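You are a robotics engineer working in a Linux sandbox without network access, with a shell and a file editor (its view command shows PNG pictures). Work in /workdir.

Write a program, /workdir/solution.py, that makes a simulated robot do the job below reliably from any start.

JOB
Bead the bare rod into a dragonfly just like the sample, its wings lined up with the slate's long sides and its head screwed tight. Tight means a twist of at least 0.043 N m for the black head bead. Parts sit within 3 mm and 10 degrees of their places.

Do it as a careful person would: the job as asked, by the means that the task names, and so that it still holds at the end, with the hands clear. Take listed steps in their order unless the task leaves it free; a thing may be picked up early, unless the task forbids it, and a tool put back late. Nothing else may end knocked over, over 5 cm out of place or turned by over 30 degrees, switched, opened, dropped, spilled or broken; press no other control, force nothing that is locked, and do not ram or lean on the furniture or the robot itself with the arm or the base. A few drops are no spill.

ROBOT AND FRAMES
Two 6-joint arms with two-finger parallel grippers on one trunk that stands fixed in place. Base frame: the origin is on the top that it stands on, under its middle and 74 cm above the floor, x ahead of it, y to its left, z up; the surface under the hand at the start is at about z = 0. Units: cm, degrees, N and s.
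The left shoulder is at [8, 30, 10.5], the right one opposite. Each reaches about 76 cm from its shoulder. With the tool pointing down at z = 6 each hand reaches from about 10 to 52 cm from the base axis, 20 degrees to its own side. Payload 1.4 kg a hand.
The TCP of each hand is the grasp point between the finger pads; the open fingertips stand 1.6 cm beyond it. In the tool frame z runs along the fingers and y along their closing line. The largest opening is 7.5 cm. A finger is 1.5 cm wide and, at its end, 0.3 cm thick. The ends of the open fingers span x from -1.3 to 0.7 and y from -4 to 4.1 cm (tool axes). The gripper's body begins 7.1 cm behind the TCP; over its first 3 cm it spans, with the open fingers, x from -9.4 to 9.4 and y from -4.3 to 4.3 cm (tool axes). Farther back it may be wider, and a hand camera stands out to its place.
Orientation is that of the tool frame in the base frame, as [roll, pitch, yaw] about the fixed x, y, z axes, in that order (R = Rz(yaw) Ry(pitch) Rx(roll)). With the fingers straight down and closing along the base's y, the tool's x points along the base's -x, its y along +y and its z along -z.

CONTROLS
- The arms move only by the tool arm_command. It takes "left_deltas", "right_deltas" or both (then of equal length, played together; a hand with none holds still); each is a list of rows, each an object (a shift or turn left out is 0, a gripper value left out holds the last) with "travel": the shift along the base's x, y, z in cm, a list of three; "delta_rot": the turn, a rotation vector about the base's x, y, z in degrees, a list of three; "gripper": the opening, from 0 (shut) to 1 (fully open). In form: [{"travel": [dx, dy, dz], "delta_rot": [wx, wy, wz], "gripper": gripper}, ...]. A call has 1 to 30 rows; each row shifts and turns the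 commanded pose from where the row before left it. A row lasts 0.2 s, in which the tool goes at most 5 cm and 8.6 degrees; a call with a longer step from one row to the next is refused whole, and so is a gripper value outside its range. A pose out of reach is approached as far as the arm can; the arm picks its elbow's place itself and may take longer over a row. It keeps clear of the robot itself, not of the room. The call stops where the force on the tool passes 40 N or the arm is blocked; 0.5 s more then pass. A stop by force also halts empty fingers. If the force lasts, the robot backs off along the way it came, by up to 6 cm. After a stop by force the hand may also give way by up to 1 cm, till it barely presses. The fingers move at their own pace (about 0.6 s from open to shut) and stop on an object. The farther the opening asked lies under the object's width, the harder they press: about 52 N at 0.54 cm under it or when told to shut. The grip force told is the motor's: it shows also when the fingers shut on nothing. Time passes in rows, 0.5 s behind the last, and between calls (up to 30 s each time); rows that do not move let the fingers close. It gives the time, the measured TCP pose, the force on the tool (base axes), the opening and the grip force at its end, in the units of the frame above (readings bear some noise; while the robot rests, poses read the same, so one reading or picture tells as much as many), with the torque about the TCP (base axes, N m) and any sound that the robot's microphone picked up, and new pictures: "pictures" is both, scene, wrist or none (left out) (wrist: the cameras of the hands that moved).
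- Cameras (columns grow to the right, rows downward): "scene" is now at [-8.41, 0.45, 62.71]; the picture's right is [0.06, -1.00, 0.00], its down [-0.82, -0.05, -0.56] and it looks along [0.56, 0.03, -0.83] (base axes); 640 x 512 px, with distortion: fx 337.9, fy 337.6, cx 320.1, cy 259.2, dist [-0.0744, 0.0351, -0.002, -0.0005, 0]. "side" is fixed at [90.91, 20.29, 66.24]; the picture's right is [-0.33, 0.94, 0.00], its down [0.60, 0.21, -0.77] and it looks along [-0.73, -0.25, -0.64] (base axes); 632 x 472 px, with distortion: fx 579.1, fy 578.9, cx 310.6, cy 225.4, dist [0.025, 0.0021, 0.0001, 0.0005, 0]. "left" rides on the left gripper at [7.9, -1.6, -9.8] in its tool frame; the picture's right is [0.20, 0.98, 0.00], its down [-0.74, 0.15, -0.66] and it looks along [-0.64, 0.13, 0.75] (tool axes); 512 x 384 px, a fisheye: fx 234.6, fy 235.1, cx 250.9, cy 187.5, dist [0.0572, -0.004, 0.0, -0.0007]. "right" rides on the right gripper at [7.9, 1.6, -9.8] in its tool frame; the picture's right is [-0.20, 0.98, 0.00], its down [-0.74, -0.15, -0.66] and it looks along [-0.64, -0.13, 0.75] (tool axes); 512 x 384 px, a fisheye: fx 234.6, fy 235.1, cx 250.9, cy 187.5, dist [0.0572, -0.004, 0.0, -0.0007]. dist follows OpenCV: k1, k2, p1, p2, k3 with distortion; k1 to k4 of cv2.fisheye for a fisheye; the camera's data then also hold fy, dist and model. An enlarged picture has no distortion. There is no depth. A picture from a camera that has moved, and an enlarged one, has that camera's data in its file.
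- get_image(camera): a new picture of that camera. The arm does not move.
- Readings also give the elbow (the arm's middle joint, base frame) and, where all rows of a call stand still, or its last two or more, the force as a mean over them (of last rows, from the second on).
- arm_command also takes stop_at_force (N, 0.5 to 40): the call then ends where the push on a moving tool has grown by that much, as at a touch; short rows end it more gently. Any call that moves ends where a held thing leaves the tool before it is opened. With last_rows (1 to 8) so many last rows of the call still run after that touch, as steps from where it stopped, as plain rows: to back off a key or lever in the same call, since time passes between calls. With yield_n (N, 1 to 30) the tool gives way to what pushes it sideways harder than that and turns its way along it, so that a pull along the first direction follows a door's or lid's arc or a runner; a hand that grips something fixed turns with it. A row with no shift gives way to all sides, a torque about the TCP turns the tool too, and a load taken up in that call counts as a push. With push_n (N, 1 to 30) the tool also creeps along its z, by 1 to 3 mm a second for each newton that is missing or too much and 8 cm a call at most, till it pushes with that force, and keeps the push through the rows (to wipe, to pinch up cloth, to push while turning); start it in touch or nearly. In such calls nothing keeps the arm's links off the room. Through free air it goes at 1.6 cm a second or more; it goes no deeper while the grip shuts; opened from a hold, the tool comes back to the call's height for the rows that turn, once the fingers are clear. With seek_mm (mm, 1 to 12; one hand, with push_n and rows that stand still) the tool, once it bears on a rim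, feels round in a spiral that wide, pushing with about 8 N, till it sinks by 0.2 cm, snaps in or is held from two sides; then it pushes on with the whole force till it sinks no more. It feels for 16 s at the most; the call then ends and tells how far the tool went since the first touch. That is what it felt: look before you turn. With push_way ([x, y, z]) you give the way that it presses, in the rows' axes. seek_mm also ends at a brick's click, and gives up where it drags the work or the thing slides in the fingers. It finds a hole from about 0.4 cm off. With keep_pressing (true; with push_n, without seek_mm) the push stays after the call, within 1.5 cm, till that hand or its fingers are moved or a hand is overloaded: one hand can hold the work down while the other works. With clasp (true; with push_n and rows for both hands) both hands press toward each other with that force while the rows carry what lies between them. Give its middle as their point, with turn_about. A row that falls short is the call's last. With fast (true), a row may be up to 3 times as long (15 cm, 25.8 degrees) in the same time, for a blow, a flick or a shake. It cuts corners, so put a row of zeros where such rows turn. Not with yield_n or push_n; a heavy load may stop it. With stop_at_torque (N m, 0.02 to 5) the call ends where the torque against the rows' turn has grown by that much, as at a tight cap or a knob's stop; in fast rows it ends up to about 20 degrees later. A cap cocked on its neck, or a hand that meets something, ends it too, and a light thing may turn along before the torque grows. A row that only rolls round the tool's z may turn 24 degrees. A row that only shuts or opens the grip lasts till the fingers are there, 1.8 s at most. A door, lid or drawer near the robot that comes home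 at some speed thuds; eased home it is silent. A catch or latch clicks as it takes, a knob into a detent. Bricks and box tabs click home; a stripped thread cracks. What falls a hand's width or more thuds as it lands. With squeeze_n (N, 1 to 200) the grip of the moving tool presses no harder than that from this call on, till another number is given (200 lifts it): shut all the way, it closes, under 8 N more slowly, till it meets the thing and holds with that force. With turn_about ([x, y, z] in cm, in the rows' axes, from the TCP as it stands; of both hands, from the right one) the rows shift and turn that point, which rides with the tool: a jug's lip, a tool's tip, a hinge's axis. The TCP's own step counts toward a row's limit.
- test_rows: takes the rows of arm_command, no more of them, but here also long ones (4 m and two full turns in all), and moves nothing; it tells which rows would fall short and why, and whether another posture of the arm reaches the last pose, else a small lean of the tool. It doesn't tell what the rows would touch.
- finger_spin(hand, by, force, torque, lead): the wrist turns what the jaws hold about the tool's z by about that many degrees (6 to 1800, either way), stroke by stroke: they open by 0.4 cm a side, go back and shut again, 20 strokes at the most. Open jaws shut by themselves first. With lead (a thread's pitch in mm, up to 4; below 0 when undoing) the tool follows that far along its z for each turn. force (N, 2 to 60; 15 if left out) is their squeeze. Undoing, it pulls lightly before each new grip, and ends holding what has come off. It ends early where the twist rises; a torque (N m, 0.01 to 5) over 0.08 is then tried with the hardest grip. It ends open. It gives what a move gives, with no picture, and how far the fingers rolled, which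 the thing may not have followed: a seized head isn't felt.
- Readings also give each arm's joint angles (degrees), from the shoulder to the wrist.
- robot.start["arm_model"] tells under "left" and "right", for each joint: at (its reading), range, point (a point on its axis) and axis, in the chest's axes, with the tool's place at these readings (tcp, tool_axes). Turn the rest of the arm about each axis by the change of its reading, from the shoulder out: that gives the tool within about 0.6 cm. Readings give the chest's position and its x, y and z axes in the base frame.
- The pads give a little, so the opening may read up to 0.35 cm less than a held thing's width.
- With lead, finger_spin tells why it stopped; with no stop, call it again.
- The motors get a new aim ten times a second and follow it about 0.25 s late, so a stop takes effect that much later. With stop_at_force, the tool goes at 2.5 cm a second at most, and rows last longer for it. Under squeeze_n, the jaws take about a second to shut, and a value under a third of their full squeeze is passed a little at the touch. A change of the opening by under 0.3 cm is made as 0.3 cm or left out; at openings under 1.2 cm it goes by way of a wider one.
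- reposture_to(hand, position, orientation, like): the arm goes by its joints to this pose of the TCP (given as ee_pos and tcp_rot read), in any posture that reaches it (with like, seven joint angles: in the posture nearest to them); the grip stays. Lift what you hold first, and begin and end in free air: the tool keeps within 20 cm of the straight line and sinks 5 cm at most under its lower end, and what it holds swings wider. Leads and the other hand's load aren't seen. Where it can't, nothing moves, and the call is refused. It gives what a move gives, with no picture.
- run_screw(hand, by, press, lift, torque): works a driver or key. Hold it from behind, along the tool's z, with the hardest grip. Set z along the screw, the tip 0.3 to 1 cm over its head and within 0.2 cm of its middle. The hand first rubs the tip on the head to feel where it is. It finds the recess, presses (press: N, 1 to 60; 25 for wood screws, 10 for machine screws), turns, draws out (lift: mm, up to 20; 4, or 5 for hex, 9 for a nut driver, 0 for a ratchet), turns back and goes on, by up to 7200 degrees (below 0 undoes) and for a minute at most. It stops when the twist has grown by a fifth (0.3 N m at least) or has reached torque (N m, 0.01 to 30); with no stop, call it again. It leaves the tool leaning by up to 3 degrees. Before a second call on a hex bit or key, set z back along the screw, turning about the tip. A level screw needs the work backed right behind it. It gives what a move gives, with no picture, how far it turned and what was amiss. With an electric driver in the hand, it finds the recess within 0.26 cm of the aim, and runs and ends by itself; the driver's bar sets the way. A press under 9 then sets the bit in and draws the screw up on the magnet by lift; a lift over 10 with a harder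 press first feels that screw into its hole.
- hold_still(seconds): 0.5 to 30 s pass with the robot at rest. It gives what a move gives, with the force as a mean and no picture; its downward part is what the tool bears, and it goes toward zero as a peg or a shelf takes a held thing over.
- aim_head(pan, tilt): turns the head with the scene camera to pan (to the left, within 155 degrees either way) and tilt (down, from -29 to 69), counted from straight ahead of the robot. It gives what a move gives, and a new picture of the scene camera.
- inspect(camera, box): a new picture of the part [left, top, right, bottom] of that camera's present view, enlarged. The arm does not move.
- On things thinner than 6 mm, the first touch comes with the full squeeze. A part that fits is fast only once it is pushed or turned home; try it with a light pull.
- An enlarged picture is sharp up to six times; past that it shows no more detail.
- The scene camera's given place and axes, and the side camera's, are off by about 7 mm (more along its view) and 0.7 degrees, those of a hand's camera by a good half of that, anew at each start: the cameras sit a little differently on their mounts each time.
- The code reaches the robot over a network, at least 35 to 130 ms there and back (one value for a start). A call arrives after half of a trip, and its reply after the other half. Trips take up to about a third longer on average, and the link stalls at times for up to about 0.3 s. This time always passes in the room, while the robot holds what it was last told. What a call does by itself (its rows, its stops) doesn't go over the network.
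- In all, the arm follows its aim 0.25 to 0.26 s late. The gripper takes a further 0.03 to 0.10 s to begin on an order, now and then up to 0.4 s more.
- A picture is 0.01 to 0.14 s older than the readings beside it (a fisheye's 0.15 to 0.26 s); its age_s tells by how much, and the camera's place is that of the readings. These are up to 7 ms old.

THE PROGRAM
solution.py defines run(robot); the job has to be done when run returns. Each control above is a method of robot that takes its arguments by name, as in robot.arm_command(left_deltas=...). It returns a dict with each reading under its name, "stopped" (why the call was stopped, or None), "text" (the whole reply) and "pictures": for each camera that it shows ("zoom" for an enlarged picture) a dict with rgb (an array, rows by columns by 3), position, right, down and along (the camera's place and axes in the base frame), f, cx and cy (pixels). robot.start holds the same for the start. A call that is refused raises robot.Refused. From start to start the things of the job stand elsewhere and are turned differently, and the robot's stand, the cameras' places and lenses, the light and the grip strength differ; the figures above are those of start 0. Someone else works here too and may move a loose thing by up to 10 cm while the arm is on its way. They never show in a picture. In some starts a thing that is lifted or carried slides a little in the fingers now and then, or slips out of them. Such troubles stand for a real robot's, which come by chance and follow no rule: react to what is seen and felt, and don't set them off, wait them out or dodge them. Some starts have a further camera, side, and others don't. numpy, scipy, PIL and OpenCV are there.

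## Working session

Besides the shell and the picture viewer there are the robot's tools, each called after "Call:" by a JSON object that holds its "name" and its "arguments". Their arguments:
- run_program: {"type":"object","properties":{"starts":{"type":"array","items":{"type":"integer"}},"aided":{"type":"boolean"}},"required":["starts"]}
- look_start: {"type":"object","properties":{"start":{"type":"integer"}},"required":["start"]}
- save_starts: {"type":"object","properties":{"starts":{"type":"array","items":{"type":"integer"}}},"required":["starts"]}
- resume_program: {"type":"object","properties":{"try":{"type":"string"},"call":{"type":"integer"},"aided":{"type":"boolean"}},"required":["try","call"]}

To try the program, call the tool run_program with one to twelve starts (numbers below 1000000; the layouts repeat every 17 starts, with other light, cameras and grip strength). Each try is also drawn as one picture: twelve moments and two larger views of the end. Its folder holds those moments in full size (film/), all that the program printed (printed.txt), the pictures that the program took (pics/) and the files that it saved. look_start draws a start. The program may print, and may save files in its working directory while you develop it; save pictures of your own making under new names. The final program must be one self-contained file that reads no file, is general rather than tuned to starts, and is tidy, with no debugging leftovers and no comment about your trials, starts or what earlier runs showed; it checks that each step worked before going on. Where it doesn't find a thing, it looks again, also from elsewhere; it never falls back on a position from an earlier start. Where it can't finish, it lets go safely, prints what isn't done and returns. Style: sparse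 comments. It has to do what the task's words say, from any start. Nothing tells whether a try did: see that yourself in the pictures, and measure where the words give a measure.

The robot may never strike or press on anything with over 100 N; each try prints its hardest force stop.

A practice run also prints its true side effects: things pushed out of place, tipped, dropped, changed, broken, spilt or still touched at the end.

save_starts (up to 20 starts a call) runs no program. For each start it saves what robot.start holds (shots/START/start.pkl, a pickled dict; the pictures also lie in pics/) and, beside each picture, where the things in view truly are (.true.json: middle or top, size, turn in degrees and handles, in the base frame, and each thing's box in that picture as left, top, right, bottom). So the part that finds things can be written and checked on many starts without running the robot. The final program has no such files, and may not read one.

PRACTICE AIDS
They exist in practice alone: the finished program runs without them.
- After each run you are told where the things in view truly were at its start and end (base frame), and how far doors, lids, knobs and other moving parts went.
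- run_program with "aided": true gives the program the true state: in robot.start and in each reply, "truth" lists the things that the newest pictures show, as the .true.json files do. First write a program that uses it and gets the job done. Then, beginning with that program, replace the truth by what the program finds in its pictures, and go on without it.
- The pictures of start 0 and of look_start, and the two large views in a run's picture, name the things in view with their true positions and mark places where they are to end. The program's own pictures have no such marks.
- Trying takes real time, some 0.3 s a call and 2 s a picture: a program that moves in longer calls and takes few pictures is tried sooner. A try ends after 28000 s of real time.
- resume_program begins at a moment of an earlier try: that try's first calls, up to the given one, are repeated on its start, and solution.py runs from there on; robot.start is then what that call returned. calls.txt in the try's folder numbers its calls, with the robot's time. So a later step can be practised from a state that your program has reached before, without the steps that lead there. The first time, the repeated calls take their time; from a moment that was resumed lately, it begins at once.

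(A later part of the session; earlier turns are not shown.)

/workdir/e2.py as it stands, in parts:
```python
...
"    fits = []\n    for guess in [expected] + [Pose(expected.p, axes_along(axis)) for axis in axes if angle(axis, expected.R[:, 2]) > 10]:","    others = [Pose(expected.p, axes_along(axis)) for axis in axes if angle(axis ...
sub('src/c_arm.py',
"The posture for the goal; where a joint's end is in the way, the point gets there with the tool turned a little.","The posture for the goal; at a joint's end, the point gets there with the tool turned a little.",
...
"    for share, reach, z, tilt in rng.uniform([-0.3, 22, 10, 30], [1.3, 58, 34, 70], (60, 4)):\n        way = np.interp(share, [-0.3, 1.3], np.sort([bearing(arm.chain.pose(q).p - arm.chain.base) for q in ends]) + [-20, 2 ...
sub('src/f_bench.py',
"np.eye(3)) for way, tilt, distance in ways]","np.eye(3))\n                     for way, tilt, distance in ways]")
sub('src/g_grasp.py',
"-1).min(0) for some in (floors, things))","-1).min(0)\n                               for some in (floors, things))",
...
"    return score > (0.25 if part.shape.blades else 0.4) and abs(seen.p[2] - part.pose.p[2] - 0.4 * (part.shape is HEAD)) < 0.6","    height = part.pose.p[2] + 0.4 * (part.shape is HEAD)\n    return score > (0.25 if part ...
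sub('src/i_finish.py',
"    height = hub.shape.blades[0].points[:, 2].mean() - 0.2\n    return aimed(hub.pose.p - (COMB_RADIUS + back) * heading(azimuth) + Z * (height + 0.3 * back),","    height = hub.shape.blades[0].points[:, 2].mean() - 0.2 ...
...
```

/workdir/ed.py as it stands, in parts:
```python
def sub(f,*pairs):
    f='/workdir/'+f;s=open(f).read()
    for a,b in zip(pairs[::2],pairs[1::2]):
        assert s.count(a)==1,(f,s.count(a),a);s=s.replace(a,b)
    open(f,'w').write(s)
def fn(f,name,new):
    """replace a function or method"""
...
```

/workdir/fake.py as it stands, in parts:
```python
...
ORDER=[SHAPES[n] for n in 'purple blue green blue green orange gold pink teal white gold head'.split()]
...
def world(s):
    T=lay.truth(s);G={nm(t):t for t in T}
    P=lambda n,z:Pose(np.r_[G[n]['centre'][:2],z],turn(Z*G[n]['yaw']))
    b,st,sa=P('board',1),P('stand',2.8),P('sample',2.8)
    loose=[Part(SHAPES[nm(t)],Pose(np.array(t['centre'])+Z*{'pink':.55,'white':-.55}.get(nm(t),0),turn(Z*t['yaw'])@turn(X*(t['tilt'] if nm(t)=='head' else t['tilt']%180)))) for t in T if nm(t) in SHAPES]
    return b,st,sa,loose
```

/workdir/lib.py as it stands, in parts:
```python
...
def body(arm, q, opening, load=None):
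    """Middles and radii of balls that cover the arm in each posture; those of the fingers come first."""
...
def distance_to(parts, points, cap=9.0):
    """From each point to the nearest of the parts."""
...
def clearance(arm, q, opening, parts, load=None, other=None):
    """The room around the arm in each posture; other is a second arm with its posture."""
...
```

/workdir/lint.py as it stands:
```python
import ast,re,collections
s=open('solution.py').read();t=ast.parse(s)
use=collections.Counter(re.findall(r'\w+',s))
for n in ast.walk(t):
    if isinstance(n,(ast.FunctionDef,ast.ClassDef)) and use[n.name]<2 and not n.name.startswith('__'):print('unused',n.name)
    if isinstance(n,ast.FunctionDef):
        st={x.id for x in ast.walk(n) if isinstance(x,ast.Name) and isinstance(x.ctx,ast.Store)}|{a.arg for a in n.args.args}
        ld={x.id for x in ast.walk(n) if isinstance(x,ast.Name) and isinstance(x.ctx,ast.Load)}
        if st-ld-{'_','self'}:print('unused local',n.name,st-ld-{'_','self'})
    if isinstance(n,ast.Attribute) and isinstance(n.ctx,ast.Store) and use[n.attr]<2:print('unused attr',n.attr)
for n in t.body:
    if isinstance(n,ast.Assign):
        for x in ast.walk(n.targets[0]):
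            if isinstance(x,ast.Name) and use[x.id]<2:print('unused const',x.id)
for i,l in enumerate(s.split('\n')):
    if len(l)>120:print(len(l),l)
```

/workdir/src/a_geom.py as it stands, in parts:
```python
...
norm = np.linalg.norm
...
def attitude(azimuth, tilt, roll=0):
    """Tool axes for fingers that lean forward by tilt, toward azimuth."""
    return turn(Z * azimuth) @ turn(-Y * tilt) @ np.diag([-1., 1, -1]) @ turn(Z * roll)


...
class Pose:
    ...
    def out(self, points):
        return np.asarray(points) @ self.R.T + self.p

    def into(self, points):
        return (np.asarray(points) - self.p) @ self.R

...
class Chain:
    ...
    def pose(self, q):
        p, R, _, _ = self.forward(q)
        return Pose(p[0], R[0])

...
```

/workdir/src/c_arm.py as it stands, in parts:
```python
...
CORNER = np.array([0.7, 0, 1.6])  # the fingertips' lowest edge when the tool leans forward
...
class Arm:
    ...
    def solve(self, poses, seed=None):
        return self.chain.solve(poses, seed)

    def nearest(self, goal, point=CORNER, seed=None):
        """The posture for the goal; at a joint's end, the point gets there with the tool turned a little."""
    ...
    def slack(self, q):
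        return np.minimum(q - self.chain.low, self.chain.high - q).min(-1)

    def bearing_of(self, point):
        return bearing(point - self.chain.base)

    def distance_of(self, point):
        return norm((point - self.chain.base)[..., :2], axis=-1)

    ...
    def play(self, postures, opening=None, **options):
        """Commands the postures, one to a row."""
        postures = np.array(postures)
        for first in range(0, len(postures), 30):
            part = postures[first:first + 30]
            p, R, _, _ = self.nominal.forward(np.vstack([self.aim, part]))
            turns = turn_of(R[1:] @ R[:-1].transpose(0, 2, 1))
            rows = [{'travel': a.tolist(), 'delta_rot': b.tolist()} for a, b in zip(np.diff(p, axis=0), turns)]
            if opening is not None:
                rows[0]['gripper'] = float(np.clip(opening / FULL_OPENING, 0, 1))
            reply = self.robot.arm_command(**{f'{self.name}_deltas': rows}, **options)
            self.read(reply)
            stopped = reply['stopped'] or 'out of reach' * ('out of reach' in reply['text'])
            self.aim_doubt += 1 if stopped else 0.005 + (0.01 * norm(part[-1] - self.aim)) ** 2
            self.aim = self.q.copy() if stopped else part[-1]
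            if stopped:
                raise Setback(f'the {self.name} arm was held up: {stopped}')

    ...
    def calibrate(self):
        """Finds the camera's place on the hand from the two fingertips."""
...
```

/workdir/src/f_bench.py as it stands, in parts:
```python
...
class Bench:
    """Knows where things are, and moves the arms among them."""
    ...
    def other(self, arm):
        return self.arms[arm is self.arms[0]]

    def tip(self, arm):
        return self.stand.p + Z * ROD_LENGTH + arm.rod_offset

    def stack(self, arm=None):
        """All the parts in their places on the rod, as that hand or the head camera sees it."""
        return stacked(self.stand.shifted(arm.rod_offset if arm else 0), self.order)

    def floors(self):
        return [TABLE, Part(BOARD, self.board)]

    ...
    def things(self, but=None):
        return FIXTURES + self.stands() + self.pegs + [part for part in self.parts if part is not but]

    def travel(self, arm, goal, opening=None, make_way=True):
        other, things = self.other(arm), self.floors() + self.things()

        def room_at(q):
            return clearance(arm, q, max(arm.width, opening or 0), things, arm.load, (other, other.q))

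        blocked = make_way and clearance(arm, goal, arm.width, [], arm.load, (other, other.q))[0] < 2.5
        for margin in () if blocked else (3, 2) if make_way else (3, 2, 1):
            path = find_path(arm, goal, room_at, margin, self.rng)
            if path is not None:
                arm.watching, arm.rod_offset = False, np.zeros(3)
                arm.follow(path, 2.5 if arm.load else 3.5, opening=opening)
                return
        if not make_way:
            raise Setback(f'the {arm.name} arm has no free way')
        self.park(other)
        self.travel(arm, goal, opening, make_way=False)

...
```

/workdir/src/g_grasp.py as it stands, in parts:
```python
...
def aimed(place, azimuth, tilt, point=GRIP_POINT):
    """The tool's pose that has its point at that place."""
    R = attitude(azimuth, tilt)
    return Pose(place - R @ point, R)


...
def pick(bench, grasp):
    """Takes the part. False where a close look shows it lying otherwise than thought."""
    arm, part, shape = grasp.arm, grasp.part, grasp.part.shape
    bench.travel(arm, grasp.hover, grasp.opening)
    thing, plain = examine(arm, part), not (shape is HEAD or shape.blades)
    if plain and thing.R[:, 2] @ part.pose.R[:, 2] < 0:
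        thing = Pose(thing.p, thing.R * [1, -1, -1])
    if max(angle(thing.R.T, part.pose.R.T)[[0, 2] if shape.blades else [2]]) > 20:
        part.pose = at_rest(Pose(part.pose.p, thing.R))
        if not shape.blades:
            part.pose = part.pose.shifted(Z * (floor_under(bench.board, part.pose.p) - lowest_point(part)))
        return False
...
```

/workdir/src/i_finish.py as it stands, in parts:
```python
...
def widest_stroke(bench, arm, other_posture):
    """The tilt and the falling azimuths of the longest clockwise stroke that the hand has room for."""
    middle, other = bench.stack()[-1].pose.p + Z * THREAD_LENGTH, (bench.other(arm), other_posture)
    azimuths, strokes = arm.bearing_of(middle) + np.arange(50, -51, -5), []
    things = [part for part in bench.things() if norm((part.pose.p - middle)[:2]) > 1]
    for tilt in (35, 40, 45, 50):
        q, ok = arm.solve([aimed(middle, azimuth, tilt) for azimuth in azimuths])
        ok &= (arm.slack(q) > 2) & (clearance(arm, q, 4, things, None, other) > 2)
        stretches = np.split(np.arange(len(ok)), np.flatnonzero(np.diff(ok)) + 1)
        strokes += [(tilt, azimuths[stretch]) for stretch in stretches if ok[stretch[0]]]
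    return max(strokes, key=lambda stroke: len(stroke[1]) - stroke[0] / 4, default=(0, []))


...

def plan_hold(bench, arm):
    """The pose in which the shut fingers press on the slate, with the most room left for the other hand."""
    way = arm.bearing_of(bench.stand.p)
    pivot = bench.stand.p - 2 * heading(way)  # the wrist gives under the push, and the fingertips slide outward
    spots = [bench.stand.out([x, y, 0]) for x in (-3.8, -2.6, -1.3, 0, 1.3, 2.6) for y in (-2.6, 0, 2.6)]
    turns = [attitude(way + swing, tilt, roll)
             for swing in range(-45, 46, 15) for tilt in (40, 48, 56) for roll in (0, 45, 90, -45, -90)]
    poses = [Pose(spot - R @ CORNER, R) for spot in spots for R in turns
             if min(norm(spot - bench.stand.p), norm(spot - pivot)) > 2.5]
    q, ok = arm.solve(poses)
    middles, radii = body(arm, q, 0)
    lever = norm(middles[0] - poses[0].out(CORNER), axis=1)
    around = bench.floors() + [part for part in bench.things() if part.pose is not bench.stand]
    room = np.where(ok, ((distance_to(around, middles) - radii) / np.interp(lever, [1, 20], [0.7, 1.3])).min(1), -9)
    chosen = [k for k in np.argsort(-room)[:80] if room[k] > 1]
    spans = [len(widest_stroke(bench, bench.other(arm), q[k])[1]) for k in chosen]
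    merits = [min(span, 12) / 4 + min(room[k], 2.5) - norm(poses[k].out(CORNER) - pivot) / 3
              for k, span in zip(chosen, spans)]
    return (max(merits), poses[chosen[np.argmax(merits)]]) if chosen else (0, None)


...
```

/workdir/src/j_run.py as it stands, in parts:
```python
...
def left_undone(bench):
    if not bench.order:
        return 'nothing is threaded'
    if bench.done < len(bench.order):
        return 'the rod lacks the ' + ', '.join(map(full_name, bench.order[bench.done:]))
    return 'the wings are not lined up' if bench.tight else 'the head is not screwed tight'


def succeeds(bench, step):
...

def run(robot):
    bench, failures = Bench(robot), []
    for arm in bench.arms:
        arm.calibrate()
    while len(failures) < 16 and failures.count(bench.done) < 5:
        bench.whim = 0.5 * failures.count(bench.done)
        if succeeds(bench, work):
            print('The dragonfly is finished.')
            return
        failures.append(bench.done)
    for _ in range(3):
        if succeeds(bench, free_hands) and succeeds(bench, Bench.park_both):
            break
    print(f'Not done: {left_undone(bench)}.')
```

```bash
cd /workdir && cat > e90.py <<'EOF'
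from ed import *
fn('src/i_finish.py','plan_hold','''
def plan_hold(bench, arm):
    """The pose in which the shut fingers press on the slate, with the most room left for the other hand."""
    spots = [bench.stand.out([x, y, 0]) for x in (-3.3, -1.7, 0, 1.7, 3.3) for y in (-2.5, 0, 2.5)
             if np.hypot(x, y) > 2.4]
    turns = [attitude(arm.bearing_of(bench.stand.p) + swing, tilt, roll)
             for swing in range(-45, 46, 15) for tilt in (40, 48, 56) for roll in (0, 45, 90, -45, -90)]
    poses = [Pose(spot - R @ CORNER, R) for spot in spots for R in turns]
    q, ok = arm.solve(poses)
    middles, radii = body(arm, q, 0)
    lever = norm(middles[0] - poses[0].out(CORNER), axis=1)
    around = bench.floors() + [part for part in bench.things() if part.pose is not bench.stand]
    room = np.where(ok, ((distance_to(around, middles) - radii) / np.interp(lever, [1, 20], [0.7, 1.3])).min(1), -9)
    chosen = [k for k in np.argsort(-room)[:60] if room[k] > 1]
    spans = [len(widest_stroke(bench, bench.other(arm), q[k])[1]) for k in chosen]
    merits = [min(span, 12) / 4 + min(room[k], 2.5) - norm(poses[k].out(CORNER) - bench.stand.p) / 3
              for k, span in zip(chosen, spans)]
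    return (max(merits), poses[chosen[np.argmax(merits)]]) if chosen else (0, None)
''')
sub('src/i_finish.py',
"""        ok &= (arm.slack(q) > 2) & (clearance(arm, q, 4, things, None, other) > 2)
""","""        ok &= (arm.slack(q) > 2) & (clearance(arm, q, 4, things) > 2)
        ok &= clearance(arm, q, 4, [], None, other) > 2 + 2 * bench.whim % 3
""")
sub('src/c_arm.py',
"""            stopped = reply['stopped'] or 'out of reach' * ('out of reach' in reply['text'])
""","""            stopped = reply['stopped'] or ''.join(line for line in reply['text'].splitlines() if 'out of reach' in line)
""")
sub('src/f_bench.py',
"def travel(self, arm, goal, opening=None, make_way=True):","def travel(self, arm, goal, opening=None, make_way=True, berth=2.5):",
"(other, other.q))[0] < 2.5","(other, other.q))[0] < berth")
sub('src/g_grasp.py',"bench.travel(arm, grasp.hover, grasp.opening)","bench.travel(arm, grasp.hover, grasp.opening, berth=5)")
fn('src/j_run.py','run','''
def run(robot):
    bench, failures = Bench(robot), []
    for arm in bench.arms:
        arm.calibrate()
    while len(failures) < 20 and failures.count(bench.progress()) < 5:
        bench.whim = 0.5 * sum(done == bench.done for done, _ in failures)
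        if succeeds(bench, work):
            print('The dragonfly is finished.')
            return
        failures.append(bench.progress())
    for _ in range(3):
        if succeeds(bench, free_hands) and succeeds(bench, Bench.park_both):
            break
    print(f'Not done: {left_undone(bench)}.')
''')
sub('src/f_bench.py',"""    def tip(self, arm):""","""    def progress(self):
        return self.done, self.turned // 360, self.tight

    def tip(self, arm):""")
EOF
PYTHONPATH=. python e90.py && python build.py && python lint.py; cat > t62.py <<'EOF'
from fake import *
import time,sys
B=Bench(Rb)
for s in map(int,sys.argv[1:]):
  for whim in (0,0.5,1):
    B.whim=whim
    B.board,B.stand,B.sample,B.parts=world(s);B.order=ORDER;B.done=12;B.parts=[p for p in B.parts if p.shape not in ORDER]
    for a in B.arms:
        a.q=a.chain.solve([Pose(a.chain.base + [16, 3 * a.side, 18], attitude(10 * a.side, 50))])[0][0];a.width=0
    (m,p),h=max(((plan_hold(B,a),a) for a in B.arms),key=lambda plan: plan[0][0] + plan[1].distance_of(B.stand.p) / 20)
    a=B.other(h);qh=h.nearest(p);t,az=widest_stroke(B,a,qh);mid=B.stack()[-1].pose.p
    qs=a.solve([aimed(mid,x,t) for x in az])[0] if len(az) else None
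    g=qh+[0,3.5,1.5,-10,0,0]
    t2,az2=widest_stroke(B,a,g)
    print(s,whim,h.name,B.stand.into(p.out(CORNER))[:2].round(1),t,len(az),'gave',t2,len(az2),'min clear',clearance(a,qs,4,[],None,(h,qh)).min().round(1) if len(az) else None,clearance(a,qs,4,[],None,(h,g)).min().round(1) if len(az) else None,flush=True)
EOF
(timeout 250 python t62.py 0 1 2 3 4 5 7 8 > o1.txt &  timeout 250 python t62.py 9 10 11 12 13 14 15 16 > o2.txt; wait); cat o1.txt o2.txt
```

```text
0 0 right [ 0.  -2.5] 35 21 gave 35 21 min clear 2.9 3.0
0 0.5 right [ 0.  -2.5] 35 21 gave 35 21 min clear 2.9 3.0
0 1 right [ 0.  -2.5] 35 21 gave 35 21 min clear 4.3 4.9
1 0 right [ 0.  -2.5] 35 21 gave 35 21 min clear 2.9 3.0
1 0.5 right [ 0.  -2.5] 35 21 gave 35 21 min clear 2.9 3.0
1 1 right [ 0.  -2.5] 35 18 gave 35 19 min clear 4.0 4.5
2 0 right [ 0.  -2.5] 35 21 gave 35 21 min clear 2.9 3.0
2 0.5 right [ 0.  -2.5] 35 21 gave 35 21 min clear 2.9 3.0
2 1 right [ 0.  -2.5] 35 21 gave 35 21 min clear 4.3 4.9
3 0 right [ 0.  -2.5] 35 21 gave 35 21 min clear 2.9 3.0
3 0.5 right [ 0.  -2.5] 35 21 gave 35 21 min clear 2.9 3.0
3 1 right [ 0.  -2.5] 35 21 gave 35 21 min clear 4.3 4.9
4 0 right [ 0.  -2.5] 35 21 gave 35 21 min clear 2.9 3.1
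4 0.5 right [ 0.  -2.5] 35 21 gave 35 21 min clear 2.9 3.1
4 1 right [ 0.  -2.5] 35 17 gave 35 18 min clear 4.0 4.5
5 0 left [-0.  -2.5] 35 21 gave 35 21 min clear 2.9 3.2
5 0.5 left [-0.  -2.5] 35 21 gave 35 21 min clear 2.9 3.2
5 1 left [-0.  -2.5] 35 17 gave 35 18 min clear 4.0 4.6
7 0 right [ 0.  -2.5] 35 21 gave 35 21 min clear 2.9 3.0
7 0.5 right [ 0.  -2.5] 35 21 gave 35 21 min clear 2.9 3.0
7 1 right [ 0.  -2.5] 35 21 gave 35 21 min clear 4.3 4.9
8 0 right [ 0.  -2.5] 35 21 gave 35 21 min clear 2.9 3.0
8 0.5 right [ 0.  -2.5] 35 21 gave 35 21 min clear 2.9 3.0
8 1 right [ 0.  -2.5] 35 21 gave 35 21 min clear 4.3 4.9
9 0 right [ 0.  -2.5] 35 21 gave 35 21 min clear 2.9 3.0
9 0.5 right [ 0.  -2.5] 35 21 gave 35 21 min clear 2.9 3.0
9 1 right [ 0.  -2.5] 35 21 gave 35 21 min clear 4.3 4.9
10 0 right [ 0.  -2.5] 35 21 gave 35 21 min clear 2.9 3.0
10 0.5 right [ 0.  -2.5] 35 21 gave 35 21 min clear 2.9 3.0
10 1 right [ 0.  -2.5] 35 21 gave 35 21 min clear 4.3 4.9
11 0 right [ 0.  -2.5] 35 21 gave 35 21 min clear 2.7 3.1
11 0.5 right [ 0.  -2.5] 35 21 gave 35 21 min clear 2.7 3.1
11 1 right [ 0.  -2.5] 35 17 gave 35 18 min clear 4.0 4.6
12 0 right [ 0.  -2.5] 35 21 gave 35 21 min clear 2.9 3.0
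12 0.5 right [ 0.  -2.5] 35 21 gave 35 21 min clear 2.9 3.0
12 1 right [ 0.  -2.5] 35 18 gave 35 18 min clear 4.0 4.5
13 0 right [ 0.  -2.5] 35 21 gave 35 21 min clear 2.9 3.0
13 0.5 right [ 0.  -2.5] 35 21 gave 35 21 min clear 2.9 3.0
13 1 right [ 0.  -2.5] 35 18 gave 35 19 min clear 4.0 4.4
14 0 right [ 0.  -2.5] 35 21 gave 35 21 min clear 2.9 3.0
14 0.5 right [ 0.  -2.5] 35 21 gave 35 21 min clear 2.9 3.0
14 1 right [ 0.  -2.5] 35 21 gave 35 21 min clear 4.3 4.9
15 0 right [ 0.  -2.5] 35 21 gave 35 21 min clear 2.9 3.0
15 0.5 right [ 0.  -2.5] 35 21 gave 35 21 min clear 2.9 3.0
15 1 right [ 0.  -2.5] 35 21 gave 35 21 min clear 4.3 4.9
16 0 right [-0.  -2.5] 35 21 gave 35 21 min clear 2.9 3.1
16 0.5 right [-0.  -2.5] 35 21 gave 35 21 min clear 2.9 3.1
16 1 right [-0.  -2.5] 35 21 gave 35 21 min clear 4.3 5.0
```

```bash
cd /workdir && PYTHONPATH=. python - <<'EOF'
from ed import *
sub('src/i_finish.py',"> 2 + 2 * bench.whim % 3","> 2 + (4 * bench.whim) % 3")
EOF
python build.py && python lint.py; (timeout 200 python sim.py 15 > o1.txt 2>&1 & timeout 200 python sim.py 4 > o2.txt 2>&1; wait); tail -n 4 o1.txt o2.txt; cmp solution.py lib.py; grep -n "truth\|open(" solution.py
```

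```text
==> o1.txt <==
The dragonfly is finished.
layout 15 on 12 picks 14 sim 657 cpu 29 [] l67 r68 r67 l68 r68 l68 r68 l62 l68 r62 l68 r58

==> o2.txt <==
The dragonfly is finished.
layout 4 on 12 picks 12 sim 583 cpu 28 [] l67 l69 r58 l67 r58 l68 r58 l62 r58 l62 r58 r48
```

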